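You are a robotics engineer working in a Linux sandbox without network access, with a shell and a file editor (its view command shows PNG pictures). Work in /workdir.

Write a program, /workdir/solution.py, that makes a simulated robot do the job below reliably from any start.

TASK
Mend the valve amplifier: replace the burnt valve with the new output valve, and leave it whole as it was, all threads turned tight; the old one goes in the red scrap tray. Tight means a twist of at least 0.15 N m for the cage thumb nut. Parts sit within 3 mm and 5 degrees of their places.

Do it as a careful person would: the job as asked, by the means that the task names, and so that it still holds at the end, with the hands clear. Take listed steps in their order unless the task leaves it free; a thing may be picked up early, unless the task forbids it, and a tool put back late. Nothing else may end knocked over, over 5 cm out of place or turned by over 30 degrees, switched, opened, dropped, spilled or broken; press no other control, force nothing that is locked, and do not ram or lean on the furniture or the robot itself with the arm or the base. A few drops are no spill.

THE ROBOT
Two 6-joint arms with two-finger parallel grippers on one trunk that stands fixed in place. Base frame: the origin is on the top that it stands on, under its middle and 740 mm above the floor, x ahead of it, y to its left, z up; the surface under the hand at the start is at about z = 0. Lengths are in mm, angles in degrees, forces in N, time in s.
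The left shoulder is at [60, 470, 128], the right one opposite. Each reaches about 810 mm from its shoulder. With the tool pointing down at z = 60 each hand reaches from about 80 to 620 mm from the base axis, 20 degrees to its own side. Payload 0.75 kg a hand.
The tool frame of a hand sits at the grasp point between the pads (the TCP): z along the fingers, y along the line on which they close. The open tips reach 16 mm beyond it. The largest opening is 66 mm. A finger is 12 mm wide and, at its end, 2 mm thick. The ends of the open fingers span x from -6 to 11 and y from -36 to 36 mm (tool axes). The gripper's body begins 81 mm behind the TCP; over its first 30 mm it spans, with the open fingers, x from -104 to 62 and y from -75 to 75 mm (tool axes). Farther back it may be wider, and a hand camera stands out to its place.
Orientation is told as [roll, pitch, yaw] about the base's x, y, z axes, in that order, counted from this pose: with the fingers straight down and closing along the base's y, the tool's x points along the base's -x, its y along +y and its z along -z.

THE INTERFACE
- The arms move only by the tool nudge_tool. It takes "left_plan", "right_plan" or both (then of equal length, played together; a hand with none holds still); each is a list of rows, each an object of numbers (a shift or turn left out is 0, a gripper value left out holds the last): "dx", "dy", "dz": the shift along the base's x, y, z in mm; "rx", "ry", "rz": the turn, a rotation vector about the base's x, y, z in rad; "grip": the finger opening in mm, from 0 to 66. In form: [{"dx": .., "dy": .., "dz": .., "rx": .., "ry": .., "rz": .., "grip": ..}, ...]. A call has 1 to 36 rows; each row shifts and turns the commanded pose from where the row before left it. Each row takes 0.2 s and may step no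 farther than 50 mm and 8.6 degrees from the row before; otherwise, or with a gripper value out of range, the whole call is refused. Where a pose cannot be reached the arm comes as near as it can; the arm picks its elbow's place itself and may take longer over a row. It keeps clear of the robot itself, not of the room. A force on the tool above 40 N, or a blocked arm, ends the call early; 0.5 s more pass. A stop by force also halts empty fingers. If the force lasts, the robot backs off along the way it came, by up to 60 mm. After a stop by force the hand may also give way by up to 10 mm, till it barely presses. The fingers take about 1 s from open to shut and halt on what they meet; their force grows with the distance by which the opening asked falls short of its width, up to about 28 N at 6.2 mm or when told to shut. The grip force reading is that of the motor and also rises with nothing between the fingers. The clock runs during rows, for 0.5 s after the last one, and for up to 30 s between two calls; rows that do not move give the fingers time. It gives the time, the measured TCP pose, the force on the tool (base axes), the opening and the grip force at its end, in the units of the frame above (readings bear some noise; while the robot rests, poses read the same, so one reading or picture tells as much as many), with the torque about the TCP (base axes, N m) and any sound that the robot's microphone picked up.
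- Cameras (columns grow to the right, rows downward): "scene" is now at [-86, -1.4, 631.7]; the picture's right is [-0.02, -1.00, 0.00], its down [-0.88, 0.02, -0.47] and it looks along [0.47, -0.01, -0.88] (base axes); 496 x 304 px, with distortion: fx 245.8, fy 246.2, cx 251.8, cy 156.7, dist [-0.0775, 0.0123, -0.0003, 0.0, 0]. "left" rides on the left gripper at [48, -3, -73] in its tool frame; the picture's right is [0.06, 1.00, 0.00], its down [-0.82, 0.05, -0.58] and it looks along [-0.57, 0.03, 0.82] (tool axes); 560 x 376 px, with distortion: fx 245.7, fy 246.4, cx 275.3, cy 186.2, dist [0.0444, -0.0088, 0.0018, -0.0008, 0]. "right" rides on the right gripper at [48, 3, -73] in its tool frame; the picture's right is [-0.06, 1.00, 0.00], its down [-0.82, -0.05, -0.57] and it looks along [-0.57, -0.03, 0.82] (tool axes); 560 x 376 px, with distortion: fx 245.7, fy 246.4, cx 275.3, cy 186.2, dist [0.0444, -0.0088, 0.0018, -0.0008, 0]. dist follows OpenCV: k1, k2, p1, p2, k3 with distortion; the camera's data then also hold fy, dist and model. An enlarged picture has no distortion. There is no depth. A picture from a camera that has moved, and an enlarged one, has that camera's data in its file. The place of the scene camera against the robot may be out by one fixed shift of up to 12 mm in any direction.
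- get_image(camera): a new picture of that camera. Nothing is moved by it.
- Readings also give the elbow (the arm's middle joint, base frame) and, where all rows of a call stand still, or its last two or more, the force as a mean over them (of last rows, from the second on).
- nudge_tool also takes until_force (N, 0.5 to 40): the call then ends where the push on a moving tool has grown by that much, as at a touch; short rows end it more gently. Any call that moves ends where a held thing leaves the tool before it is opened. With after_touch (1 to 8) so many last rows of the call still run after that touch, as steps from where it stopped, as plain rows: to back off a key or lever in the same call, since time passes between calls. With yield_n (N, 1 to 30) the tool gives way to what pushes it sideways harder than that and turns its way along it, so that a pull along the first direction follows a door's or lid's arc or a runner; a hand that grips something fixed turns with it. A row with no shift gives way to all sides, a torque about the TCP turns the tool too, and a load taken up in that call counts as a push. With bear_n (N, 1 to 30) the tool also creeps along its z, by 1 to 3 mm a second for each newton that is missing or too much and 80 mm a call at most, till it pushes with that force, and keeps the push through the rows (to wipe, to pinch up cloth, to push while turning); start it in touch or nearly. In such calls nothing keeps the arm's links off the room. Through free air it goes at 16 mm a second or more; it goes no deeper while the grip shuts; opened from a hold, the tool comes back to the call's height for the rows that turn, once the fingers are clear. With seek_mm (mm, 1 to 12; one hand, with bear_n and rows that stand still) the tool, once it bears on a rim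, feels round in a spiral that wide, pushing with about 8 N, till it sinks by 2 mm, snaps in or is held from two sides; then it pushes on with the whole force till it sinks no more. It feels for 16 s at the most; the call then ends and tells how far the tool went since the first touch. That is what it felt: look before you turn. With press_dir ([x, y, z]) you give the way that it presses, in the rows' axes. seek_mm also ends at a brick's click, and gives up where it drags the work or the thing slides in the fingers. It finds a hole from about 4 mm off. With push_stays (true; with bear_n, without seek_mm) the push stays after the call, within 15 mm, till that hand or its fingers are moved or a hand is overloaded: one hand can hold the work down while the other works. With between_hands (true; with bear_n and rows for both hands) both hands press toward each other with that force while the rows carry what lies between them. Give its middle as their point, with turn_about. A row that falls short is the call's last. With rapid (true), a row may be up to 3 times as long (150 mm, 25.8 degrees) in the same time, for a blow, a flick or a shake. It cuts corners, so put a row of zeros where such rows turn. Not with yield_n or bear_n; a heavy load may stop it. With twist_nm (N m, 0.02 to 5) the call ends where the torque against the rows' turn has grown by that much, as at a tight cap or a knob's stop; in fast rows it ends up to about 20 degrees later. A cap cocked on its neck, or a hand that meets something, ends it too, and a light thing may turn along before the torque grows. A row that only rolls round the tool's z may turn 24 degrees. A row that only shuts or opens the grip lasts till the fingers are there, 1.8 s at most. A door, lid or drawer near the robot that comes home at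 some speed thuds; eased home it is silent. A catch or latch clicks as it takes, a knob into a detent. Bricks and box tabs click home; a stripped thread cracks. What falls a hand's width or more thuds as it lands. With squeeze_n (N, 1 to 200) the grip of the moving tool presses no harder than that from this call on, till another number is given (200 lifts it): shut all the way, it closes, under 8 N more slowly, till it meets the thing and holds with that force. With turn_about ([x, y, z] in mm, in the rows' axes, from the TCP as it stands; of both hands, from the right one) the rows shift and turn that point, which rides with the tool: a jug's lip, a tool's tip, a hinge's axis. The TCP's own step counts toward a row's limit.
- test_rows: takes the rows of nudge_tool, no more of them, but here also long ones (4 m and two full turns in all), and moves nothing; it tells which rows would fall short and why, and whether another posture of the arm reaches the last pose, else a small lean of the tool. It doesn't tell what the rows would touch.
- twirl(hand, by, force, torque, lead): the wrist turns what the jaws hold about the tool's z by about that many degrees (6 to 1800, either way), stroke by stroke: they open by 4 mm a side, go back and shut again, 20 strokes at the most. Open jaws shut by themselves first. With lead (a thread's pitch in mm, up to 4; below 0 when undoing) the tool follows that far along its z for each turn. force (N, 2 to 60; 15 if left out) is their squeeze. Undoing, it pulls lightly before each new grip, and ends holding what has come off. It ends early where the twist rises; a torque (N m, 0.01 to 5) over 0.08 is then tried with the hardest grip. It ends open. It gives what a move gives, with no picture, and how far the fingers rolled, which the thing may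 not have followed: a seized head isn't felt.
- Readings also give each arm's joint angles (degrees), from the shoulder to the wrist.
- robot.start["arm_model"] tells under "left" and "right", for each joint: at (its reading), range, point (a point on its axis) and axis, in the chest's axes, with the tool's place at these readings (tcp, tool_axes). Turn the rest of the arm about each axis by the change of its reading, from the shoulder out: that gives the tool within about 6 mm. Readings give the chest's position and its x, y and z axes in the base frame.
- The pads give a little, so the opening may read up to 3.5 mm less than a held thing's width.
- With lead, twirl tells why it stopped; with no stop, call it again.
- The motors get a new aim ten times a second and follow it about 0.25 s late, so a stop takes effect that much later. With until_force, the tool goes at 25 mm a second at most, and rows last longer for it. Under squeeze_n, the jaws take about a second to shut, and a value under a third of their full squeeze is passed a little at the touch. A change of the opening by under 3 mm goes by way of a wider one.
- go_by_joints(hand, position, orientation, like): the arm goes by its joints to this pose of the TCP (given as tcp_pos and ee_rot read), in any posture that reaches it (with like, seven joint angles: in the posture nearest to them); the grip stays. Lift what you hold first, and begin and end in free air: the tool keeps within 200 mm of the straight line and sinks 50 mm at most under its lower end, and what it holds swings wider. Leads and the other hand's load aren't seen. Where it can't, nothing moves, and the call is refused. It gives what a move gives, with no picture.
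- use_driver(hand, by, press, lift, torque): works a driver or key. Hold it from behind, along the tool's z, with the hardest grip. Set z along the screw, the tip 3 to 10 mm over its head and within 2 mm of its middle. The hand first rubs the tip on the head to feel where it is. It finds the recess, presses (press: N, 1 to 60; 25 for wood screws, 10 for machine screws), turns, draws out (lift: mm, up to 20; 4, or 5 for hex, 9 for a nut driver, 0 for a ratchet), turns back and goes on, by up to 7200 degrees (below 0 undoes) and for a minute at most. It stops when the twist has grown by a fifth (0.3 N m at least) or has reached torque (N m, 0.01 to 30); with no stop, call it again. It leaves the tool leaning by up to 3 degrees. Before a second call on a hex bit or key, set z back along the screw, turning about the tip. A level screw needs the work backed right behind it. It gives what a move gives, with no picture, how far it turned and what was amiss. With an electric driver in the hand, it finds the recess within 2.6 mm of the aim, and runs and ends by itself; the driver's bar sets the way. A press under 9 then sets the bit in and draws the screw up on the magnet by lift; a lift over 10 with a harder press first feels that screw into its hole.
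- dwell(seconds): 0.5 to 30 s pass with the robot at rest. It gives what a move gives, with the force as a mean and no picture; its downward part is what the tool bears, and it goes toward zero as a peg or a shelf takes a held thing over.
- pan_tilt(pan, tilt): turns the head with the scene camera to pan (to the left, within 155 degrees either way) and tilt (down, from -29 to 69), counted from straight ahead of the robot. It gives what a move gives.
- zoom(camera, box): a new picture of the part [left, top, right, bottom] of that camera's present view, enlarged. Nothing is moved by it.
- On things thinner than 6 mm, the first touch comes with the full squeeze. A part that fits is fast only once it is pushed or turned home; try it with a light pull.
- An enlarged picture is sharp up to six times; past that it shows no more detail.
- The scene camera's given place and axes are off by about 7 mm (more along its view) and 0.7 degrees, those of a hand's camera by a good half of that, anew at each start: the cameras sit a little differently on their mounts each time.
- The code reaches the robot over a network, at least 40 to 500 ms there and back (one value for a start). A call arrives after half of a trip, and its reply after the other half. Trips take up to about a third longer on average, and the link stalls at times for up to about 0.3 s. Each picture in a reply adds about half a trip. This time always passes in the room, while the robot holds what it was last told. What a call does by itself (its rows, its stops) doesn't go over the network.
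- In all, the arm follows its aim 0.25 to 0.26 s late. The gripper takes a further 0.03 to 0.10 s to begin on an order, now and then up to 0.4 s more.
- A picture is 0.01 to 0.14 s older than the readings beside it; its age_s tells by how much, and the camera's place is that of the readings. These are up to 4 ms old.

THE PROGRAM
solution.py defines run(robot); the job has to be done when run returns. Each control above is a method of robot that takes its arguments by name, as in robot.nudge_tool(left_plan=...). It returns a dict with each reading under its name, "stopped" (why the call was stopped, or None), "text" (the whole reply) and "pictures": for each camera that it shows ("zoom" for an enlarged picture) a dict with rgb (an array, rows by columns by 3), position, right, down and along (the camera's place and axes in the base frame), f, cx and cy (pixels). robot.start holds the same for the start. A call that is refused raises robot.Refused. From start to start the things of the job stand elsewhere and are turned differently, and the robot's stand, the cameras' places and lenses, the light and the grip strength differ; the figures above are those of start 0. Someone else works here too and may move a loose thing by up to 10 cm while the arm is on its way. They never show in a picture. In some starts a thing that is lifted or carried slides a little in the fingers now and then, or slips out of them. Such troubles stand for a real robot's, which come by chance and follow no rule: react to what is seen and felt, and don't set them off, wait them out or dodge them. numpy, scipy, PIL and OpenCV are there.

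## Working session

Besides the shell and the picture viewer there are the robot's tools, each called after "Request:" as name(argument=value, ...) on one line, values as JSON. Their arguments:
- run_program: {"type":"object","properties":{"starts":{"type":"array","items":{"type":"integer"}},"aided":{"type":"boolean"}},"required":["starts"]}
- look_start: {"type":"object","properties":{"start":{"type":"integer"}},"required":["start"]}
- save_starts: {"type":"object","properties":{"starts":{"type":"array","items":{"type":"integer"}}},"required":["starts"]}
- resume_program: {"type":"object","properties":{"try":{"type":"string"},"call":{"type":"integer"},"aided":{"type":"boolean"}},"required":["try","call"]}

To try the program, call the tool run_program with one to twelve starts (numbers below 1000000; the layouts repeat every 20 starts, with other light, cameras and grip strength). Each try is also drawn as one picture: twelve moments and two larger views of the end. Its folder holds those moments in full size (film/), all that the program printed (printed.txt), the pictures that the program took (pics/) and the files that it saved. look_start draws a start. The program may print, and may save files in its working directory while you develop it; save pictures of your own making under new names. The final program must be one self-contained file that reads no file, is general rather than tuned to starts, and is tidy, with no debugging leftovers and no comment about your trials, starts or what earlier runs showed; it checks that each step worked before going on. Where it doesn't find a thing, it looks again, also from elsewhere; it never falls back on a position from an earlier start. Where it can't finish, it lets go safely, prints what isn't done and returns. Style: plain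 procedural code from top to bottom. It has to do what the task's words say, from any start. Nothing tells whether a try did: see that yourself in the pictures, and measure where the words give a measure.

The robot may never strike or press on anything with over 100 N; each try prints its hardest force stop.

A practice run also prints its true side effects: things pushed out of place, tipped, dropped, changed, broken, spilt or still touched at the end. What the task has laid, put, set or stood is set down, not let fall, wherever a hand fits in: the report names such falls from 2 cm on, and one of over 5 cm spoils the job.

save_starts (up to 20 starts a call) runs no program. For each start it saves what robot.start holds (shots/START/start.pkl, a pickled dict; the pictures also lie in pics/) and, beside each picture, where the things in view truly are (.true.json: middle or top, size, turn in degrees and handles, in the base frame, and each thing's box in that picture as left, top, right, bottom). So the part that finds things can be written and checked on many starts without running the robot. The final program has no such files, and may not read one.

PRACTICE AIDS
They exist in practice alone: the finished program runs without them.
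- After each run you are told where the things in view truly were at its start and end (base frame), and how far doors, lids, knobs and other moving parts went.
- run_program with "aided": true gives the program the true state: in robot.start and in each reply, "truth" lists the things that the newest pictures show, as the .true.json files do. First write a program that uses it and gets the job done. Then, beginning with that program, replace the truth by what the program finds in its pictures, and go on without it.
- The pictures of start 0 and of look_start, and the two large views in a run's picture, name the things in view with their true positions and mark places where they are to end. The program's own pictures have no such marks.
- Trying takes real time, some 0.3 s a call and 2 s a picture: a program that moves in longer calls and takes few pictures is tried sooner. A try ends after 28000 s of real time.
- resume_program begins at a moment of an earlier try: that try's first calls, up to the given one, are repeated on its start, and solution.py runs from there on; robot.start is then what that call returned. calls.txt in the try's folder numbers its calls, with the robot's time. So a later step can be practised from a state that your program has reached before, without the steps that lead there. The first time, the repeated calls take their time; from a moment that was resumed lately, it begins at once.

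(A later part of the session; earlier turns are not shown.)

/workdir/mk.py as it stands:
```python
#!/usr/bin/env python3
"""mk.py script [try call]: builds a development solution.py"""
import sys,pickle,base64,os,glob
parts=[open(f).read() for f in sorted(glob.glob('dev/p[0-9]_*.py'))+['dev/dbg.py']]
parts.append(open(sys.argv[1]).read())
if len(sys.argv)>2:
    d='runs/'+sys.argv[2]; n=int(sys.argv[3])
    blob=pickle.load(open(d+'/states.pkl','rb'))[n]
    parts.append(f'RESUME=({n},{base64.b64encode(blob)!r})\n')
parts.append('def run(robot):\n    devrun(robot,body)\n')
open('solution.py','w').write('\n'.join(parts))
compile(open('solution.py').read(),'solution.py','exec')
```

```bash
cd /workdir; sed -n 1,430p dev/p5_job.py
```

```text
# ---------------------------------------------------------------- looking round

def holder_of(name):
    return next((hand for hand in SIDE if S[hand]['held'] == name), None)


def nearer_first(T):
    return sorted(SIDE, key=lambda hand: from_shoulders(T[:3, 3], [hand]))


def stand_by(hand):
    """Takes an empty hand out to its side, where it hides nothing."""
    T = inv(S['amp']) @ upright((270, 340 * SIDE[hand], 260), -60 * SIDE[hand])
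    if not S[hand]['held'] and np.linalg.norm(between(tool(hand), T)[:3]) > 30:
        travel(hand, T)


def look_closer(name):
    """Looks for a thing with the hands' cameras, from one place after the other."""
    for (x, y, yaw), hand in itertools.product(((-60, 260, -100), (60, 260, -60), (-130, 220, -90)), SIDE):
        T = upright((x, y * SIDE[hand], 200), yaw * SIDE[hand])
        if not S[hand]['held'] and fits_at(hand, [T], 66, margin=20):
            travel(hand, T, 66)
            view = look(hand)
            take_bearing(hand, view)
            found = search(placed(view, tool(hand)), name, hand)
            stand_by(hand)
            if found:
                return
    raise Missed(f'the {name} is nowhere to be seen')


def survey(*needed):
    """Looks where the loose things are now, and what is free on the table. The needed things have to be found."""
    for hand in SIDE:
        stand_by(hand)
    view = scene_view()
    loose = [name for name in dict.fromkeys([*S['at'], *needed]) if not mounted(name) and not holder_of(name)]
    unseen = [name for name in sorted(loose, key=lambda name: name in S['lost']) if not search(view, name)]
    map_table(view)
    for name in needed:
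        if name in unseen:
            look_closer(name)
            map_table(view)
    dbg('survey', {n: pose_str(S['at'][n]) for n in loose if n not in unseen}, 'unseen', unseen)


# ---------------------------------------------------------------- picking up and setting down

def grasp(name, azimuth, pitch=0.):
    """Pose of the tool in the thing's frame: it closes across the thing's axis and leans about that line."""
    R = turn(UP * azimuth * DEG) @ turn((0, pitch * DEG, 0)) @ FINGERS_DOWN
    return frame(kind(name)['grip'] * UP, R) @ frame(-np.array(kind(name)['pad']))


def grasps(name, T):
    """Ways to take hold of the thing that rests at T, the upright ones first. The new valve is best taken with its
    stripe toward the camera, and the other things across the row of valves."""
    leans = sorted(span(50, 10), key=abs)
    if not is_round(name):
        end = frame(96 * UP, FINGERS_DOWN) if tilt_of(T) > 115 else np.eye(4)
        return [end @ grasp(name, azimuth, lean) for lean in leans[:7] for azimuth in (-90, 90)]
    if tilt_of(T) > 135:
        return [frame(-7 * UP) @ grasp(name, azimuth, pitch) for pitch in (180, 160, 140, 135)
                for azimuth in range(0, 360, 20)]
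    if tilt_of(T) > 20:
        up = np.degrees(np.arctan2(T[2, 1], T[2, 0]))
        return [frame(-lower * UP) @ grasp(name, up + 90 - 90 * s, s * (tilt_of(T) + lean))
                for lower in ((0, 13, 26) if name.endswith('valve') else (0,))
                for lean in sorted(span(50, 5), key=abs) for s in (1, -1)]
    own, (best, weight) = -yaw_of(T) * name.endswith('nut'), (0, 3) if name == 'new valve' else (90, 20)
    ways = sorted(lattice(range(-180, 180, 15), leans[:9]), key=lambda w: abs(abs(w[0]) - best) + weight * abs(w[1]))
    return [grasp(name, own + azimuth, lean) for azimuth, lean in ways]


def backed(T, mm):
    return T @ frame((0, 0, -mm))


def can_pick(hand, name, T, margin=4.):
    """Whether the hand has room to take the thing with its tool at T, and has not missed it twice that way."""
    misses = sum(h == hand and np.linalg.norm(between(T, M) * POSE_WEIGHTS) < 20 for h, M in S['misses'])
    poses = [T, backed(T, kind(name)['depth']), raised(T, 45)]
    return misses < 2 and fits_at(hand, poses, kind(name)['wide'], [name], margin)


def pick(hand, name, G):
    """Comes near the thing, makes sure of its place, and takes hold of it."""
    H, K = S[hand], kind(name)
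    S['misses'].append((hand, S['at'][name] @ G))
    stand_by(OTHER[hand])
    far = backed(S['at'][name] @ G, K['depth'] + 30)
    travel(hand, far if fits_at(hand, [far], K['wide'], margin=8) else backed(far, -30), K['wide'])
    for reach in (18, 0):
        view = look(hand)
        if not take_bearing(hand, view) and mounted(name):
            raise Missed('the amplifier is not where it was')
        if not sight(hand, view, name, reach):
            raise Missed(f'the {name} is not where it was')
        settle(hand, backed(S['at'][name] @ G, K['depth']), 1.5 if reach else 0.7)
    move(hand, S['at'][name] @ G, 6)
    settle(hand, S['at'][name] @ G, 1.2, 2)
    set_grip(hand, 0, squeeze_n=200)
    show(hand, 'shut')
    if abs(gap(hand) - K['width']) > 2.5:
        set_grip(hand, K['wide'])
        move(hand, backed(tool(hand), K['depth']))
        raise Missed(f'the fingers did not get the {name}')
    S['misses'].pop()
    H['held'], H['hold'] = name, inv(tool(hand)) @ S['at'].pop(name)
    H['hold'][1, 3] -= put(H['hold'], K['grip'] * UP)[1]


def lift(hand):
    """Lifts what the hand has gripped out of whatever holds it lightly, and looks how it hangs."""
    here = tool(hand)
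    for pull in (3, 7, 11, 16, 22):
        move(hand, raised(here, 5), 2, push=-pull)
        show(hand, 'pull')
        if tool(hand)[2, 3] > here[2, 3] + 5:
            move(hand, raised(here, 18), 5)
            return check_hold(hand, look(hand))
    name = S[hand]['held']
    off = between(here @ S[hand]['hold'], SEATS[name])[:3]
    let_go(hand, SEATS[name] if np.linalg.norm(off * [1, 1, 0.4]) < 4 else None)
    raise Missed(f'the {name} does not come away')


def let_go(hand, T=None):
    """Opens the fingers and draws them back. T is where the thing now is, if that is known exactly. The hand sags
    as it lets go, so the fingers first steady a valve that stands free on its narrow spigot."""
    H = S[hand]
    wobbly = T is None and H['held'].endswith('valve')
    relax(hand, 0 if wobbly else 2)
    name, H['held'], here = H['held'], None, tool(hand)
    S['at'][name] = here @ H['hold'] if T is None else T
    if wobbly:
        set_grip(hand, gap(hand) + 4)
        settle(hand, here, 1, 3)
        show(hand, 'steadied')
    set_grip(hand, kind(name)['wide'])
    move(hand, backed(here, kind(name)['depth'] + 5), 7)


def over(hand, T, height):
    """Pose of the tool that has the held thing so high over the pose T."""
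    return raised(T @ inv(S[hand]['hold']), height)


def line_up(hand, T, height, within):
    """Brings the held thing exactly over the pose T, as the hand's camera shows the two."""
    for _ in range(3):
        view = look(hand)
        if not take_bearing(hand, view) and within < 1:
            raise Missed('the amplifier is not where it was')
        check_hold(hand, view)
        miss = stray(hand, over(hand, T, height))
        settle(hand, over(hand, T, height), within)
        if miss < within + 1:
            break


def aside(T, k, step):
    """The k-th pose on a spiral round T, for a part that does not go in at once."""
    return shifted(T, np.r_[step * np.sqrt(k) * np.array([np.cos(2.4 * k), np.sin(2.4 * k)]), 0, 0, 0, 0])


PARKING = {'left nut': (-30, 200, 0), 'right nut': (-30, -200, 0), 'cage': (60, 320, 0),
           'new valve': (-110, 0, 0), 'burnt valve': (-100, -120, 0)}


def free_spots(hand, name, tilt):
    """Places on the table that the hand reaches with ease and that have room for the thing; those that are roomy and
    near its parking place first."""
    spots = TABLE[::4, ::4].reshape(-1, 3)
    x, y, _ = put(S['amp'], spots).T
    spots = spots[(from_shoulders(spots) > 250) & (from_shoulders(spots, [hand]) < 570) & (x > -20)
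                  & ((x > 70) | (y * SIDE[hand] > 60))]
    foot = kind(name)['hull'][::2] * [1, 1, 0] + 10 * UP
    space = room(spots[:, None] + foot, obstacles(hand, [name])).min(1) - (20 < tilt < 110) * middle_of(name)[2]
    found = []
    for k in np.argsort(np.linalg.norm(spots - PARKING[name], axis=1) - 2 * np.minimum(space, 50)):
        if space[k] > 18 and all(np.linalg.norm(spots[k] - spot) > 20 + len(found) for spot in found):
            found.append(spots[k])
    return found


def on_side(T):
    """The pose of the cage at T after it has sunk flat on to the table."""
    return resting('cage', put(T, middle_of('cage')) * [1, 1, 0], 90, yaw_of(T))


def can_raise(name, T):
    """Whether a hand can stand up the thing that is laid down at T, even if it comes to rest a little off."""
    if name == 'cage':
        return cage_room([on_side(T)])[0] > 20 and way_to_tip(on_side(T), 24)
    ways = ((hand, G) for G in grasps(name, T) if lean_of(G) < tilt_of(T) - 35 for hand in SIDE)
    if name.endswith('nut'):
        return any(can_pick(hand, name, T @ G) for hand, G in ways)
    nearby = [T] + [frame(shift) @ T for shift in lattice((-7, 7), (-7, 7), 0)]
    ways = ((hand, G) for hand, G in ways if all(can_pick(hand, name, P @ G) for P in nearby))
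    return any(place_for(hand, name, T, G, 0, free_spots(hand, name, 0)[:25]) is not None
               for hand, G in itertools.islice(ways, 3))


def place_for(hand, name, T, G, tilt, spots, suits=lambda there: True):
    """A pose with that tilt at which the hand can set down the thing that is at T and gripped by G; or None."""
    turns, K = [np.eye(4)], kind(name)
    if is_round(name) or tilt:
        spin = frame(R=turn(UP * -np.arctan2(G[1, 2], G[0, 2]) * is_round(name)))
        turns = [resting(name, np.zeros(3), tilt, yaw) @ spin for yaw in range(0, 360, 30)]
        turns.sort(key=lambda R: np.linalg.norm(between(T, R)[3:]))
    if put(turns[0] @ G, BODY_POINTS)[:, 2].min() < 4:
        return None
    for spot, R in itertools.product(spots, turns):
        there = frame(spot) @ R @ G
        if fits_at(hand, [there, raised(there, 40), backed(there, K['depth'] + 5)], K['wide'], [name], 12):
            if suits(frame(spot) @ R):
                return frame(spot) @ R
    return None


def set_down(hand, T):
    travel(hand, over(hand, T, 20))
    line_up(hand, T, 12, 2)
    touch_down(hand, over(hand, T, 0), (-2, -5, -8))
    let_go(hand)


def park(hand):
    """Sets the held thing down on a free place of the table, upright if the hand can."""
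    name, hold = S[hand]['held'], S[hand]['hold']
    for tilt in kind(name)['set_downs']:
        T = place_for(hand, name, tool(hand) @ hold, inv(hold), tilt, free_spots(hand, name, tilt))
        if T is not None:
            return set_down(hand, T)
    raise Missed(f'there is no room for the {name}')


def rearrange(name):
    """Takes a thing that rests badly to a free place, and stands it up there. If one grip does not allow that, it is
    laid so that the next one does. Where there is no other way, the fingers may brush past something."""
    T = S['at'][name]
    for margin, tilt in itertools.product((4, 0, -4), kind(name)['set_downs']):
        def lean(way):
            return round(max(lean_of(T @ way[1]), abs(lean_of(way[1]) - tilt) - 12 * (tilt == 0)))

        spots = {hand: free_spots(hand, name, tilt)[:25] for hand in SIDE}
        ways = [(hand, G) for G in grasps(name, T) for hand in nearer_first(T)]
        ways.sort(key=lambda way: round(lean(way) - put(way[1], kind(name)['pad'])[2] - 0.25))
        ways = ((hand, G) for hand, G in ways if lean((hand, G)) < 52 and can_pick(hand, name, T @ G, margin))
        for hand, G in itertools.islice(ways, 16):
            place = place_for(hand, name, T, G, tilt, spots[hand], lambda there: tilt < 20 or can_raise(name, there))
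            if place is not None:
                dbg('rearrange', name, hand, margin, pose_str(T), 'tool', pose_str(T @ G), 'to', tilt, pose_str(place), pose_str(place @ G))
                pick(hand, name, G)
                lift(hand)
                return set_down(hand, place)
    raise Missed(f'the {name} is out of reach')


def reach_for_cage(hand, G, opening):
    """Brings the tool just short of the pose G in the cage's frame, as the hand's camera shows the cage."""
    stand_by(OTHER[hand])
    travel(hand, backed(S['at']['cage'] @ G, 50), opening)
    view = look(hand)
    take_bearing(hand, view)
    sight(hand, view, 'cage', 12)
    settle(hand, backed(S['at']['cage'] @ G, 25), 2)
    return S['at']['cage'] @ G


def cage_room(poses):
    """The least room round the cage at each of these poses. A nut just gives way to it."""
    P = np.array([put(T, KINDS['cage']['hull']) for T in poses])
    return room(P, obstacles('left', ['cage', 'left nut', 'right nut'])).min(1)


def tipped(T, P, degrees):
    """The pose P of the tool, after its fingertips have tipped the lying cage at T over its rim by that much.
    They draw nearer to the rim as they go, so that they stay pressed against the cage."""
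    tip, pivot = put(P, FINGERTIPS), put(T, (27, 0, 0)) * [1, 1, 0]
    lever = turn(-T[:3, 1] * [1, 1, 0] * degrees * DEG) @ (tip - pivot) * (1 - (degrees / 180) ** 2)
    return frame(pivot + lever - tip) @ P


def way_to_tip(T, margin):
    """A hand that can tip up the cage that lies at T, and its tool's pose in the cage's frame; or None."""
    standing = T @ frame((27, 0, -27), turn((0, -90 * DEG, 0)))
    if abs(tilt_of(T) - 90) > 10 or T[2, 3] > 38 or cage_room([standing])[0] < margin:
        return None
    for lean, side, hand in itertools.product((35, 25, 45, 15, 5), (0, 180), nearer_first(T)):
        G = frame((-27, 0, 7 + lean / 10), turn((0, -(90 + lean) * DEG, 0))) @ upright(np.zeros(3), side)
        G = G @ frame(-FINGERTIPS)
        last = tipped(T, T @ G, 75)
        if fits_at(hand, [T @ G, backed(T @ G, 50), last, backed(last, 40)], 40, ['cage']):
            return hand, G
    return None


def tip_up_cage(hand, G):
    """Stands the cage up from its side: the fingertips press on it near its rim, and draw that down to the table."""
    first = reach_for_cage(hand, G, 40)
    settle(hand, raised(first, 12), 2)
    touch_down(hand, first, (4, 0, -2, -4, -6, -8))
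    pressing = tool(hand)
    for degrees in range(0, 85, 4):
        move(hand, tipped(S['at']['cage'], pressing, degrees), 30, push=10)
        show(hand, 'tipping')
        if tool(hand)[2, 3] > tipped(S['at']['cage'], pressing, degrees)[2, 3] + 9:
            break
    move(hand, backed(tool(hand), 40), 5, push=0)


def drag_cage(T):
    """Pinches an ear of the cage, and draws it to where it lies flat and can be tipped up."""
    pinches = [(hand, frame((-9, y, 1), turn(UP * lean * DEG) @ turn((0, -90 * DEG, 0))) @ upright(np.zeros(3), side))
               for lean in sorted(span(45, 15), key=abs) for y in (114, -114) for side in (90, -90) for hand in SIDE]
    pinches = [(hand, G) for hand, G in pinches if fits_at(hand, [T @ G, backed(T @ G, 50)], 26, ['cage'])]
    middle, tight = put(T, middle_of('cage')), min(cage_room([T])[0], 0) - 4
    steps = lattice(span(210, 30), span(300, 30), 0, 0, 0, span(120, 30) * DEG) if pinches else []
    for step in sorted(steps, key=lambda step: np.linalg.norm(step * POSE_WEIGHTS)):
        way = [raised(shifted(T, k * step, middle), 4) for k in np.linspace(0, 1, 13)]
        way.append(on_side(way[-1]))
        if cage_room(way[-1:])[0] < 15 or cage_room(way).min() < tight or not way_to_tip(way[-1], 24):
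            continue
        for hand, G in pinches:
            if fits_at(hand, [P @ G for P in way[1::2]] + [backed(way[-1] @ G, 40)], 26, ['cage']):
                dbg('drag', hand, pose_str(T @ G), step)
                move(hand, reach_for_cage(hand, G, 26), 5)
                set_grip(hand, 0, squeeze_n=200)
                show(hand, 'pinched')
                for P in way[:-1:3] + way[-1:]:
                    move(hand, P @ G, 4, push=0)
                    show(hand, 'dragged')
                set_grip(hand, 26)
                return move(hand, backed(tool(hand), 40))
    raise Missed('the cage lies out of reach')


def right_cage():
    """Takes one step toward standing up a cage that has tumbled."""
    T = S['at']['cage'] = S['at']['cage'] @ frame(R=turn(UP * np.pi * (S['at']['cage'][2, 0] > 0)))
    way = way_to_tip(T, 12)
    dbg('right cage', pose_str(T), tilt_of(T), way and way[0], tr('valve cage'))
    if way:
        tip_up_cage(*way)
    elif any(can_pick(hand, 'cage', T @ G) for G in grasps('cage', T) for hand in SIDE):
        rearrange('cage')
    else:
        drag_cage(T)
    S['lost'].add('cage')


def take(name, hands, suits):
    """Picks the thing up by a grip that suits what comes next, after setting it down anew if need be.
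    Gives the hand that holds it."""
    for _ in range(5):
        if holder_of(name):
            return holder_of(name)
        survey(name)
        if name != 'new valve' or tilt_of(S['at'][name]) < 20 and turn_to_stripe(name):
            for G, hand in itertools.product(grasps(name, S['at'][name]), hands):
                if suits(hand, G) and can_pick(hand, name, S['at'][name] @ G):
                    dbg('take', name, hand, pose_str(S['at'][name] @ G))
                    pick(hand, name, G)
                    lift(hand)
                    return hand
        if name == 'cage' and tilt_of(S['at'][name]) > 35:
            right_cage()
        else:
            rearrange(name)
    raise Missed(f'there is no good grip on the {name}')


# ---------------------------------------------------------------- the thumb nuts

STROKE, STROKES_A_TURN, THREAD = 44., 8.6, 6.


def nut_pose(hand, height=0.):
    """Pose of the tool for its nut on the stud, or so high over it. The fingers have room there for a stroke."""
    nut = raised(SEATS[hand + ' nut'], np.clip(S[hand]['nut_height'], 0, THREAD) + height)
    return nut @ grasp('nut', -90 * SIDE[hand])


def strokes(hands, way, n):
    """Each hand turns its nut by n strokes, loose for way 1 and tight for way -1, and ends holding it."""
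    plans, middles = {}, {}
    for hand in hands:
        middles[hand] = q = solve(hand, nut_pose(hand), S[hand]['q'])
        aim, half = aims_for(hand, q)[0], ROLL * way * SIDE[hand] * STROKE / 2 * DEG
        here = np.r_[aim[:5], S[hand]['q'][5]]
        plans[hand] = [(here, None)]
        for _ in range(n):
            plans[hand] += [(here, 29)] + [(aim - half, None)] * 2 + [(aim - half, 0)] + [(aim + half, None)] * 2
            here = aim + half
    play(plans)
    for hand, q in middles.items():
        show(hand, f"strokes {S[hand]['nut_height']:.1f}")
        if abs(gap(hand) - KINDS['nut']['width']) > 2.5:
            raise Missed(f'the fingers did not get the {hand} nut')
        S[hand]['sag'][1:3] += 0.3 * np.clip(q - S[hand]['q'], -.3 * DEG, .3 * DEG)[1:3]
        S[hand]['nut_height'] += way * n / STROKES_A_TURN


def comes_free(hand):
    """Pulls lightly on the nut in the fingers, and tells whether it rose."""
    here = tool(hand)
    move(hand, raised(here, 4), 2, push=-7)
    show(hand, 'pulled')
    if tool(hand)[2, 3] > here[2, 3] + 4:
        return True
    move(hand, here, push=0)
    return False


def go_to_nut(hand):
    travel(hand, nut_pose(hand, 60), 29)
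    for height in (26, 24):
        if not take_bearing(hand, look(hand)) and height == 26:
            raise Missed('the amplifier is not where it was')
        settle(hand, nut_pose(hand, height))
    move(hand, nut_pose(hand), 6)
    settle(hand, nut_pose(hand), 1, 2)


def leave_nut(hand):
    set_grip(hand, 29)
    move(hand, nut_pose(hand, 30))
```

```bash
cd /workdir; sed -n 431,841p dev/p5_job.py
```

```text
def undo_nuts():
    """Both hands turn their nuts nearly off; then one after the other takes its nut away."""
    for hand in SIDE:
        if S[hand]['held']:
            park(hand)
    hands = [hand for hand in SIDE if mounted(hand + ' nut')]
    for hand in hands:
        go_to_nut(hand)
    while hands and max(S[hand]['nut_height'] for hand in hands) < THREAD - 1:
        strokes(hands, 1, 3)
    for hand in hands:
        H, name = S[hand], hand + ' nut'
        for _ in range(16):
            strokes([hand], 1, 2)
            if H['nut_height'] > THREAD - 0.2 and comes_free(hand):
                break
        else:
            raise Missed(f'the {name} does not come off')
        H['held'], H['hold'] = name, inv(grasp(name, -90 * SIDE[hand]))
        del S['at'][name]
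        move(hand, raised(tool(hand), 10))
        park(hand)
        stand_by(hand)


def start_thread(hand):
    """Sets the held nut on its stud and gives it a first turn, till a light pull no longer lifts it."""
    H, name = S[hand], hand + ' nut'
    seat = SEATS[name]
    H['hold'] = H['hold'] @ frame(R=turn(UP * DEG * (yaw_of(over(hand, seat, 0)) + 90 * SIDE[hand] - STROKE / 2)))
    travel(hand, over(hand, seat, 24))
    for k in range(6):
        line_up(hand, aside(seat, k, 1), 15, 0.5)
        dbg(tr('cage thumb nut'))
        if put(H['hold'], KINDS['nut']['grip'] * UP)[2] > KINDS['nut']['pad'][2] + 3.5:
            park(hand)
            raise Missed(f'the {name} has slid in the fingers')
        touch_down(hand, over(hand, aside(seat, k, 1), 0), (7, 3))
        q = S[hand]['q']
        turned = q - ROLL * SIDE[hand] * STROKE * DEG
        play({hand: [(aim, None) for aim in aims_for(hand, np.array([q, q, turned, turned]), push=12)]})
        show(hand, 'first turn'); dbg(tr('cage thumb nut'))
        if not comes_free(hand):
            S['at'][name], H['held'], H['nut_height'] = seat, None, THREAD
            return
        move(hand, over(hand, seat, 17))
    park(hand)
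    raise Missed(f'the {name} does not take the thread')


def put_nuts_on():
    for hand in SIDE:
        name = hand + ' nut'
        if not mounted(name):
            take(name, [hand], lambda _, G: lean_of(G) < 5)
            start_thread(hand)
            strokes([hand], -1, 4)
            leave_nut(hand)


def is_tight(hand, twists):
    """Whether these twists, counted from that of free turning, show a nut that has stopped and been turned hard."""
    twists = np.array(twists) - np.median(S[hand]['free_twists'] or 0.15)
    return (twists > 0.08).sum() >= 4 and np.sort(twists)[-2:].mean() > 0.18


def tighten_nuts():
    """Both hands turn their nuts down, till they are tight."""
    for hand in SIDE:
        go_to_nut(hand)
    hands, last = list(SIDE), {hand: [] for hand in SIDE}
    for _ in range(50):
        strokes(hands, -1, 3 if min(S[hand]['nut_height'] for hand in hands) > 0.4 else 1)
        for hand in hands:
            twists = S[hand]['free_twists'] if S[hand]['nut_height'] > 0.4 else last[hand]
            twists.append(S['now'][hand + '_ft_torque'][2])
        hands = [hand for hand in hands if not is_tight(hand, last[hand])]
        if not hands:
            break
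    dbg('twists', {h: (S[h]['free_twists'], last[h]) for h in SIDE}, tr('cage thumb nut'))
    for hand in SIDE:
        leave_nut(hand)
    if hands:
        raise Missed('a thumb nut does not come tight')


# ---------------------------------------------------------------- the cage

def at_valves(T):
    return (np.abs(put(T, KINDS['cage']['hull'])[:, :2]) < (60, 100)).all(1).any()


def beside_valves(hand, T):
    """The tool's pose T, shifted to where the cage has just left the row of valves, if the hand reaches that."""
    x, y, _ = (T @ S[hand]['hold'])[:3, 3]
    there = frame((-x, 220 * SIDE[hand] - y, 0)) @ T
    return there if fits_at(hand, [there], 66) else T


def take_cage(suits):
    """Picks the cage up. If it is round the valves or on them, it goes straight up and off along their row."""
    hand = take('cage', SIDE, suits)
    T = tool(hand) @ S[hand]['hold']
    if at_valves(T):
        move(hand, raised(tool(hand), DECK + 104 - put(T, KINDS['cage']['hull'])[:, 2].min()), 8)
        move(hand, beside_valves(hand, tool(hand)), 12)
    return hand


def take_cage_off():
    if not holder_of('cage') and not mounted('cage'):
        survey('cage')
        if not at_valves(S['at']['cage']):
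            return
    park(take_cage(lambda hand, G: True))


def press_on(top):
    """Presses on that point with the fingertips."""
    for lean, hand in itertools.product((0, 10, 20), nearer_first(frame(top))):
        T = upright(top, -90 * SIDE[hand]) @ frame(R=turn((0, -lean * DEG, 0))) @ frame(-FINGERTIPS)
        if fits_at(hand, [raised(T, 12), raised(T, 30)], 3):
            stand_by(OTHER[hand])
            travel(hand, raised(T, 30), 3)
            if not take_bearing(hand, look(hand)):
                raise Missed('the amplifier is not where it was')
            settle(hand, raised(T, 10), 1)
            touch_down(hand, T, (3, -2))
            move(hand, T, 3, push=5)
            show(hand, 'pressing home')
            relax(hand, -4)
            return move(hand, raised(T, 30), push=0)


def press_valves_home():
    """A valve pops out of its socket and snaps into it. While a snap is owing, presses on one valve after the other."""
    for y in (VALVE_Y, -VALVE_Y, 0) * 3:
        owing = S['valves_out']
        for again in range(3):
            if S['valves_out'] > (owing if again else 0):
                press_on((0, y, 143))
    dbg('pressed', S['valves_out'], tr('output valve'), tr('rectifier valve'))
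    S['valves_out'] = 0


def put_cage_back():
    def suits(hand, G):
        return fits_at(hand, [seat @ G, raised(seat @ G, 104)], 66, ['cage'])

    seat = SEATS['cage']
    if mounted('cage'):
        return
    if S['valves_out'] > 0:
        take_cage_off()
        press_valves_home()
    hand = take_cage(suits)
    travel(hand, beside_valves(hand, over(hand, seat, 104)))
    move(hand, over(hand, seat, 104), 12)
    line_up(hand, seat, 100, 2)
    move(hand, over(hand, seat, 16), 7)
    for k in range(10):
        line_up(hand, aside(seat, k, 0.8), 15, 0.6)
        if touch_down(hand, over(hand, aside(seat, k, 0.8), 0), (8, 3, -3)) < 3:
            check_hold(hand, look(hand))
            dbg(put(tool(hand) @ S[hand]['hold'], KINDS['cage']['tips']), tr('valve cage'))
            if S['valves_out'] > 0:
                raise Missed('the cage has loosened a valve')
            if put(tool(hand) @ S[hand]['hold'], KINDS['cage']['tips'])[:, 2].max() < DECK + 4:
                return let_go(hand, seat)
        move(hand, over(hand, seat, 15), 3, push=0)
    raise Missed('the cage does not go over its studs')


# ---------------------------------------------------------------- the valves

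def way_into_tray(hand, G):
    """For a valve gripped by G: the tool's poses when its tip meets the tray's floor and when it lies; or None."""
    tray = S['at']['tray']
    across = G[:3, 1] * [1, 1, 0] / np.hypot(G[0, 1], G[1, 1])
    own = np.array([across, np.cross(UP, across), UP])
    ways, grip = [], put(G, KINDS['valve']['pad'])[2] * UP
    for lean, end, side, shift in itertools.product(range(90, 20, -10), (1, -1), (1, -1), (0, -12)):
        R, flat = (tray[:3, :3] @ turn((-end * a * DEG, 0, 0)) @ np.diag([side, side, 1]) @ own for a in (lean, 90))
        first = frame(put(tray, (shift, -end * 40, 4)) - (KINDS['valve']['hull'] @ R[2]).min() * UP, R)
        slide = (flat - R) @ grip * [1, 1, 0] + (20 - put(first, grip)[2]) * UP
        swing = np.linalg.norm(between(tool(hand), first @ G)[3:]) / DEG * bool(S[hand]['held'])
        cost = 90 - lean + 1.2 * max(0, lean_of(first @ G) - 25) + swing / 15
        ways.append((cost, first @ G, frame(slide) @ first @ G))
    for _, first, last in sorted(ways, key=lambda way: way[0]):
        if lean_of(first) < 60 and fits_at(hand, [last, first, raised(first, 45)], 36, ['burnt valve']):
            return first, last
    return None


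def lay_in_tray(hand):
    """Lowers the valve on its tip and lets it swing down between the fingers, till it lies."""
    for _ in range(3):
        way = way_into_tray(hand, inv(S[hand]['hold']))
        if way is None:
            park(hand)
            raise Missed('there is no way into the tray')
        travel(hand, raised(way[0], 45))
        view, tray = look(hand), S['at']['tray']
        take_bearing(hand, view)
        check_hold(hand, view)
        if not sight(hand, view, 'tray', 12) and not search(scene_view(), 'tray'):
            park(hand)
            raise Missed('the tray is not where it was')
        if np.linalg.norm(between(tray, S['at']['tray'])[:2]) < 6:
            break
        map_table(scene_view())
    first, last = way_into_tray(hand, inv(S[hand]['hold'])) or way
    if np.linalg.norm(between(tool(hand), first)[3:]) > 15 * DEG:
        travel(hand, raised(first, 45))
    move(hand, raised(first, 4))
    set_grip(hand, 0, squeeze_n=9)
    for k in np.linspace(0, 1, 5):
        move(hand, shifted(first, between(first, last) * [*[np.sin(k * np.pi / 2)] * 2, k, 0, 0, 0]), 4, push=1)
        show(hand, 'laying')
    let_go(hand, resting('valve', put(tool(hand), KINDS['valve']['pad']) * [1, 1, 0], 90, yaw_of(S['at']['tray']) + 90))
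    set_grip(hand, 42, squeeze_n=200)


def is_scrapped():
    name = 'burnt valve'
    if mounted(name) or holder_of(name):
        return False
    survey('tray', name)
    return in_tray(put(S['at'][name], middle_of(name)))


def scrap_burnt_valve():
    def suits(hand, G):
        return (not mounted(name) or abs(G[0, 1]) > 0.9) and way_into_tray(hand, G) is not None

    name = 'burnt valve'
    if not is_scrapped():
        hand = take(name, ['right', 'left'], suits)
        if np.linalg.norm((tool(hand) @ S[hand]['hold'])[:2, 3]) < 10:
            move(hand, over(hand, SEATS[name], 32), 5)
        lay_in_tray(hand)
        dbg(tr('burnt valve'))
        if not is_scrapped():
            raise Missed('the burnt valve is not in the tray')


def turn_to_stripe(name):
    """Finds which way the white stripe of a standing valve faces, from one side after the other. Tells if it did."""
    view = scene_view()
    T = find_stripe(enlarged(view, put(S['at'][name], 40 * UP), 65), S['at'][name])
    eye = put(inv(S['at'][name]), view['T'][:3, 3])
    for side in np.degrees(np.arctan2(eye[1], eye[0])) + np.array([120, -120, 180, 60, -60, 0]):
        if T is not None:
            break
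        for pitch, hand in itertools.product((0, -15, 15, -30), SIDE):
            spy = S['at'][name] @ backed(grasp(name, side + 180, pitch), 50) @ frame((22, 0, 0))
            if fits_at(hand, [spy], 66, margin=12):
                stand_by(OTHER[hand])
                travel(hand, spy, 66)
                view = look(hand)
                take_bearing(hand, view)
                if not sight(hand, view, name, 18):
                    raise Missed(f'the {name} is not where it was')
                close = enlarged(placed(view, tool(hand)), put(S['at'][name], 25 * UP), 30, hand)
                T = find_stripe(close, S['at'][name])
                break
    if T is not None:
        S['at'][name] = T
        dbg('valve', pose_str(T), tr('output valve'))
    return T is not None


def check_stripe(hand):
    """Measures how the held valve has turned about its axis, if the hand's camera sees its stripe."""
    hold = S[hand]['hold']
    T = find_stripe(enlarged(look(hand), put(hold, 25 * UP), 30, hand), hold)
    dbg('in hand', T is not None and between(hold, T)[3:] / DEG)
    if T is not None and np.linalg.norm(between(hold, T)[3:]) < 35 * DEG:
        S[hand]['hold'] = T


def fit_new_valve():
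    def suits(hand, G):
        return fits_at(hand, [seat @ G, raised(seat @ G, 40), backed(seat @ G, 42)], 42, [name])

    name, seat = 'new valve', SEATS['new valve']
    if mounted(name):
        return
    hand = take(name, nearer_first(S['at'].get(name, seat)), suits)
    travel(hand, over(hand, seat, 30))
    for k in range(8):
        aim = aside(seat, k, 0.5) @ frame(R=turn(UP * (0, 0, 4, -4, 0, 8, -8, 0)[k] * DEG))
        check_hold(hand, look(hand))
        check_stripe(hand)
        line_up(hand, aim, 19, 0.5)
        dbg(tr('output valve'))
        out_before = S['valves_out']
        if touch_down(hand, over(hand, aim, 0), (11, 6, 2)) < 10:
            for push in (6, 12, 16):
                move(hand, over(hand, seat, 0), 3, push=push)
                show(hand, 'press')
            check_hold(hand, look(hand))
            above = (tool(hand) @ S[hand]['hold'])[2, 3] - seat[2, 3]
            dbg('above', above, S['valves_out'], tr('output valve'))
            if above < (4 if S['valves_out'] < out_before else 1.5):
                return let_go(hand, seat)
        move(hand, raised(tool(hand), 8), 3, push=-6)
        move(hand, over(hand, seat, 22), 4)
    park(hand)
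    raise Missed('the new valve does not go into its socket')


# ---------------------------------------------------------------- the job

def get_ready():
    """Finds the amplifier and the loose things, and learns where the hands and their cameras truly are."""
    for hand, s in SIDE.items():
        aim_anew(hand, posture(hand, inv(S['amp']) @ upright((270, 340 * s, 284), -60 * s)))
        set_grip(hand, 66)
    find_amp()
    survey('tray', 'new valve')
    for hand, s in SIDE.items():
        for x, y, z in ((20, 150, 250), (-20, 190, 270), (10, 120, 280), (-50, 150, 250)):
            known = calibrate_camera(hand)
            move(hand, upright((x, y * s, z), -90 * s), 25)
            if known and take_bearing(hand, look(hand), wide=True):
                break
        else:
            raise Missed(f'the {hand} hand does not find its bearings')


def draw_back():
    """Takes the empty hands away from whatever they are at."""
    for hand in SIDE:
        if not S[hand]['held'] and S[hand]['aim'] is not None:
            relax(hand)
            if S['now'][hand + '_grip_force'] > 5:
                set_grip(hand, min(max(gap(hand) + 7, 29), 66))
            if clearance(hand, S[hand]['q'], gap(hand))[0] < 20:
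                for T in (backed(tool(hand), 35), raised(tool(hand), 35), backed(tool(hand), 20)):
                    if posture(hand, T, FULL_RANGE) is not None:
                        move(hand, T)
                        break
    for hand in SIDE:
        if S[hand]['aim'] is not None and S['clutter'] is not None:
            stand_by(hand)


def regroup():
    """After a mishap: finds the amplifier anew, and takes what has fallen on to it to the table."""
    draw_back()
    if S['clutter'] is not None and not any(S[hand]['held'] for hand in SIDE):
        find_amp()
        fallen = list(S['lost'])
        survey(*fallen)
        for name in fallen:
            if name.endswith('nut') and S['at'][name][2, 3] > DECK / 2:
                rearrange(name)


def look_over():
    """Sees that the cage and its nuts are in their places, and the burnt valve in the tray."""
    scrap_burnt_valve()
    find_amp()


def give_up():
    for hand in SIDE:
        if S[hand]['held'] == 'cage':
            take_cage_off()
        elif S[hand]['held']:
            park(hand)
    draw_back()


STEPS = ((get_ready, 'finding the parts'),
         (undo_nuts, 'undoing the thumb nuts'),
         (take_cage_off, 'taking the cage off'),
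         (scrap_burnt_valve, 'laying the burnt valve in the tray'),
         (fit_new_valve, 'fitting the new valve'),
         (put_cage_back, 'putting the cage back'),
         (put_nuts_on, 'putting the thumb nuts on'),
         (tighten_nuts, 'tightening the thumb nuts'),
         (look_over, 'the last check'))


def attempt(what, *actions):
    """Does the actions in turn, and tells whether all went well."""
    try:
        for action in actions:
            action()
    except Exception as trouble:
        print(f'{what}: {trouble}')
        dbg('TROUBLE', what, trouble, '' if isinstance(trouble, Missed) else __import__('traceback').format_exc())
        return False
    return True


def do_steps(steps):
    """Does each step, after a mishap up to eight times more. If one cannot be done, lets go and tells what is left."""
    for k, (step, what) in enumerate(steps):
        dbg('STEP', what, S['now']['time'])
        if not attempt(what, step) and not any(attempt(what, regroup, step) for _ in range(8)):
            for _ in range(3):
                if attempt('letting go', give_up):
                    break
            print('Not done: ' + ', '.join(what for _, what in steps[k:]) + '.')
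            return
    print('The amplifier is mended.')
```

```bash
cd /workdir; cat dev/g1.py; cat dev/dbg.py; cat dev/off.py | head -80; ./mk.py dev/g1.py; ./final.py /tmp/final.py
```

```text
def body():
    do_steps(STEPS)

# ---- development helpers
import pickle, os
np.set_printoptions(precision=2,suppress=True,linewidth=220)
POSES={}; LOG=[]; OUT=[]; NCALL=[0]
def dbg(*a):
    OUT.append(f'[{NCALL[0]}] '+' '.join(f'{x:.2f}' if isinstance(x,(float,np.floating)) else str(x) for x in a))
    open('dbg.txt','a').write(OUT[-1]+'\n')
def overlay(view,T,shape,s=1):
    o=cv2.resize(np.ascontiguousarray(view['rgb'][:,:,::-1]),None,fx=s,fy=s,interpolation=cv2.INTER_CUBIC)
    hid=cv2.resize(view['hidden'].astype(np.uint8),None,fx=s,fy=s,interpolation=cv2.INTER_NEAREST)
    o[cv2.morphologyEx(hid,cv2.MORPH_GRADIENT,np.ones((2,2)))>0]=(255,0,255)
    if shape:
        E=shape(put(inv(T),view['T'][:3,3])); uv=project(view,put(T,E[:,:3]))
        for u in uv[in_sight(view,uv)]:
            x,y=((u+.5)*s).astype(int); o[max(y-1,0):y+1,max(x-1,0):x+1]=(0,255,0)
    return o
def dbg_fit(tag,views,shape,f):
    dbg(tag,'score',f['score'],'n',f['count'],'x',f['x'][:3],f['x'][3:]/DEG)
    for i,v in enumerate(views): cv2.imwrite(f"f{NCALL[0]:04d}_{'_'.join(tag.split(' at ')[0].split())}{i}.jpg",overlay(v,f['T'],shape))
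def extra(r):
    return ' / '.join(l for l in r['text'].split('\n') if not l.startswith(('left_','right_','chest','head pan','time:','taken')) and 'joints allow' not in l and 'stops so far' not in l and 'f, cx and cy' not in l)
_call=call
def call(name,**a):
    keep_state(); r=_call(name,**a); NCALL[0]+=1
    LOG.append((name,a,r))
    if r['pictures']: POSES[NCALL[0]]={h:tool(h) for h in SIDE}
    e=extra(r)
    if e or r['stopped']: dbg('   >>',name,e,'| STOPPED',r['stopped'])
    return r
def pose_str(T):
    R=T[:3,:3]@FINGERS_DOWN if T[2,2]<0 else T[:3,:3]
    y=yaw_of(T); tilt=Rot.from_matrix(R@turn(-UP*y*DEG)).as_rotvec()/DEG
    return f'{T[:3,3]} tilt {tilt[:2]} yaw {y:.1f}'
def show(h,tag=''):
    r=S['now']; dbg(tag,h,'t',r['time'],pose_str(tool(h)),'F',r[h+'_force'],'T',r[h+'_ft_torque'],'gap',gap(h),'gf',r[h+'_grip_force'],'q6',r[h+'_joint angles'][6])
def truth(name):
    for n,a,r in LOG[::-1]+[(0,0,S['robot'].start)]:
        t=[x for x in r.get('truth',[]) if x['name']==name and 'centre' in x]
        if t: return t
STATES={}
def keep_state():
    import zlib
    d={k:(v if k!='now' else {a:b for a,b in v.items() if a not in('pictures','truth')}) for k,v in S.items() if k!='robot'}
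    if d['clutter'] is not None: d['clutter']=np.clip(d['clutter'],0,255).astype(np.uint8)
    STATES[NCALL[0]]=zlib.compress(pickle.dumps(d),1)
def restore(robot,n,blob):
    import base64
    import zlib; blob=base64.b64decode(blob)
    S.clear(); S.update(pickle.loads(zlib.decompress(blob) if blob[0]==0x78 else blob)); fix_clutter(); S['robot']=robot; NCALL[0]=n
    S.setdefault('valves_out',0); S.setdefault('misses',[])
    for h in SIDE: S[h].setdefault('nut_height',0.); S[h].setdefault('adrift',False); S[h].setdefault('free_twists',[])
def dump():
    keep_state(); pickle.dump(STATES,open('states.pkl','wb'))
    pickle.dump(LOG,open('log.pkl','wb')); pickle.dump(POSES,open('poses.pkl','wb'))
def tr(name): 
    t=truth(name) or []
    c=truth('amplifier chassis') or [x for x in S['robot'].start.get('truth',[]) if x['name']=='amplifier chassis']
    c=np.array(c[0]['centre'])*[1,1,0]-[41,0,0] if c else 0
    return [((np.array(x['centre'])-c).tolist(),x['yaw'],x['tilt']) for x in t]
def dbg_map(m): cv2.imwrite(f'map{NCALL[0]:04d}.jpg',np.clip(m[::-1,::-1]*3+60*(m[::-1,::-1]>0),0,255).astype(np.uint8))
RESUME=None
def devrun(robot,body):
    if RESUME: restore(robot,*RESUME)
    else: begin(robot)
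    try: body()
    except Missed as e: dbg('MISSED',e); print('MISSED',e)
    finally: dump()

def fix_clutter():
    c=S['clutter']
    if c is None: return
    c=np.array(c)*1.
    if c.ndim==2:
        c=np.vstack([c,np.zeros((15,c.shape[1]))]); t=np.maximum(np.maximum(190-TABLE[...,0],np.abs(TABLE[...,1])-280),0); c=np.array([c,t])
    S['clutter']=c
# offline helpers
import pickle,json,glob,sys,time
for f in sorted(glob.glob('/workdir/dev/p[0-9]_*.py')): exec(open(f).read())
np.set_printoptions(precision=2,suppress=True,linewidth=220)
def dbg(*a): print(*[f'{x:.2f}' if isinstance(x,(float,np.floating)) else x for x in a])
def dbg_fit(tag,views,shape,f): dbg(tag,'score',f['score'],'n',f['count'],'x',f['x'][:3],f['x'][3:]/DEG)
def loadv(f):
    f=f[:-4] if f.endswith('.png') else f
    p=json.load(open(f+'.json')); p['rgb']=cv2.imread(f+'.png')[:,:,::-1].copy(); return make_view(p)
def overlay(view,T,shape,s=1):
    o=cv2.resize(np.ascontiguousarray(view['rgb'][:,:,::-1]),None,fx=s,fy=s,interpolation=cv2.INTER_CUBIC)
    if shape:
        E=shape(put(inv(T),view['T'][:3,3])); uv=project(view,put(T,E[:,:3]))
        for u in uv[in_sight(view,uv)]:
            x,y=((u+.5)*s).astype(int); o[max(y-1,0):y+1,max(x-1,0):x+1]=(0,255,0)
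    return o
def tile(ims,cols,out='/tmp/m.png'):
    h=max(i.shape[0] for i in ims); w=max(i.shape[1] for i in ims); rows=-(-len(ims)//cols)
    o=np.zeros((rows*h,cols*w,3),np.uint8)
    for k,i in enumerate(ims): o[k//cols*h:k//cols*h+i.shape[0],k%cols*w:k%cols*w+i.shape[1]]=i if i.ndim==3 else i[...,None]
    cv2.imwrite(out,o)
def dbg_map(m): pass
def show(*a): pass

def state(run,n):
    import zlib
    b=pickle.load(open(f'/workdir/runs/{run}/states.pkl','rb'))[n]
    S.clear(); S.update(pickle.loads(zlib.decompress(b) if b[0]==0x78 else b))
    fix_clutter()
    S.setdefault('valves_out',0); S.setdefault('misses',[])
    for h in SIDE: S[h].setdefault('nut_height',0.); S[h].setdefault('adrift',False); S[h].setdefault('free_twists',[])
def pose_str(T):
    R=T[:3,:3]@FINGERS_DOWN if T[2,2]<0 else T[:3,:3]
    y=yaw_of(T); tilt=Rot.from_matrix(R@turn(-UP*y*DEG)).as_rotvec()/DEG
    return f'{T[:3,3]} tilt {tilt[:2]} yaw {y:.1f}'
def tr(n): return ''
_C={}
def logs(run):
    if run not in _C:
        if len(_C)>1: _C.pop(next(iter(_C)))
        _C[run]=(pickle.load(open(f'/workdir/runs/{run}/log.pkl','rb')),pickle.load(open(f'/workdir/runs/{run}/states.pkl','rb')))
    return _C[run]
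def state(run,n):
    import zlib
    b=logs(run)[1][n]
    S.clear(); S.update(pickle.loads(zlib.decompress(b) if b[0]==0x78 else b))
    fix_clutter()
    S.setdefault('valves_out',0); S.setdefault('misses',[])
    for h in SIDE: S[h].setdefault('nut_height',0.); S[h].setdefault('adrift',False); S[h].setdefault('free_twists',[])
class Replay:
    class Refused(Exception): pass
    def __init__(s,r): s.r=r
    def get_image(s,**k): return s.r
def hand_view(run,n):
    """state before call n, and look() of that call"""
    name,a,r=logs(run)[0][n-1]; state(run,n-1); S['robot']=Replay(r); return a['camera'],look(a['camera'])
def lines(run,pat):
    import re
    return [(int(l[1:l.index(']')]),l.strip()) for l in open(f'/workdir/runs/{run}/dbg.txt') if l[0]=='[' and re.search(pat,l)]
def zoom_view(run,n):
    """the zoom of call n, placed in the amp frame with the state after it"""
    name,a,r=logs(run)[0][n-1]; state(run,n); v=make_view(r['pictures']['zoom']); c=a['camera']
    if c=='scene': return placed(v,S['scene_fix'])
    return dict(v,T=tool(c)@S[c]['mount'])
def true_at(run,n,name):
    L=logs(run)[0]
    for _,_,r in L[:n][::-1]:
        t=[x for x in r.get('truth',[]) if x['name']==name and 'centre' in x]
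        if t: break
    for _,_,r in L[:n][::-1]:
        c=[x for x in r.get('truth',[]) if x['name']=='amplifier chassis']
        if c: break
    c=np.array(c[0]['centre'])*[1,1,0]-[41,0,0]
    return [((np.array(x['centre'])-c).tolist(),x['yaw'],x['tilt']) for x in t]

def fix_clutter():
    c=S['clutter']
    if c is None: return
    c=np.array(c)*1.
    if c.ndim==2:
unused ['run']
calibrate_camera unused {'eye'}
take_cage_off unused {'hand', 'G'}
2024 lines
```

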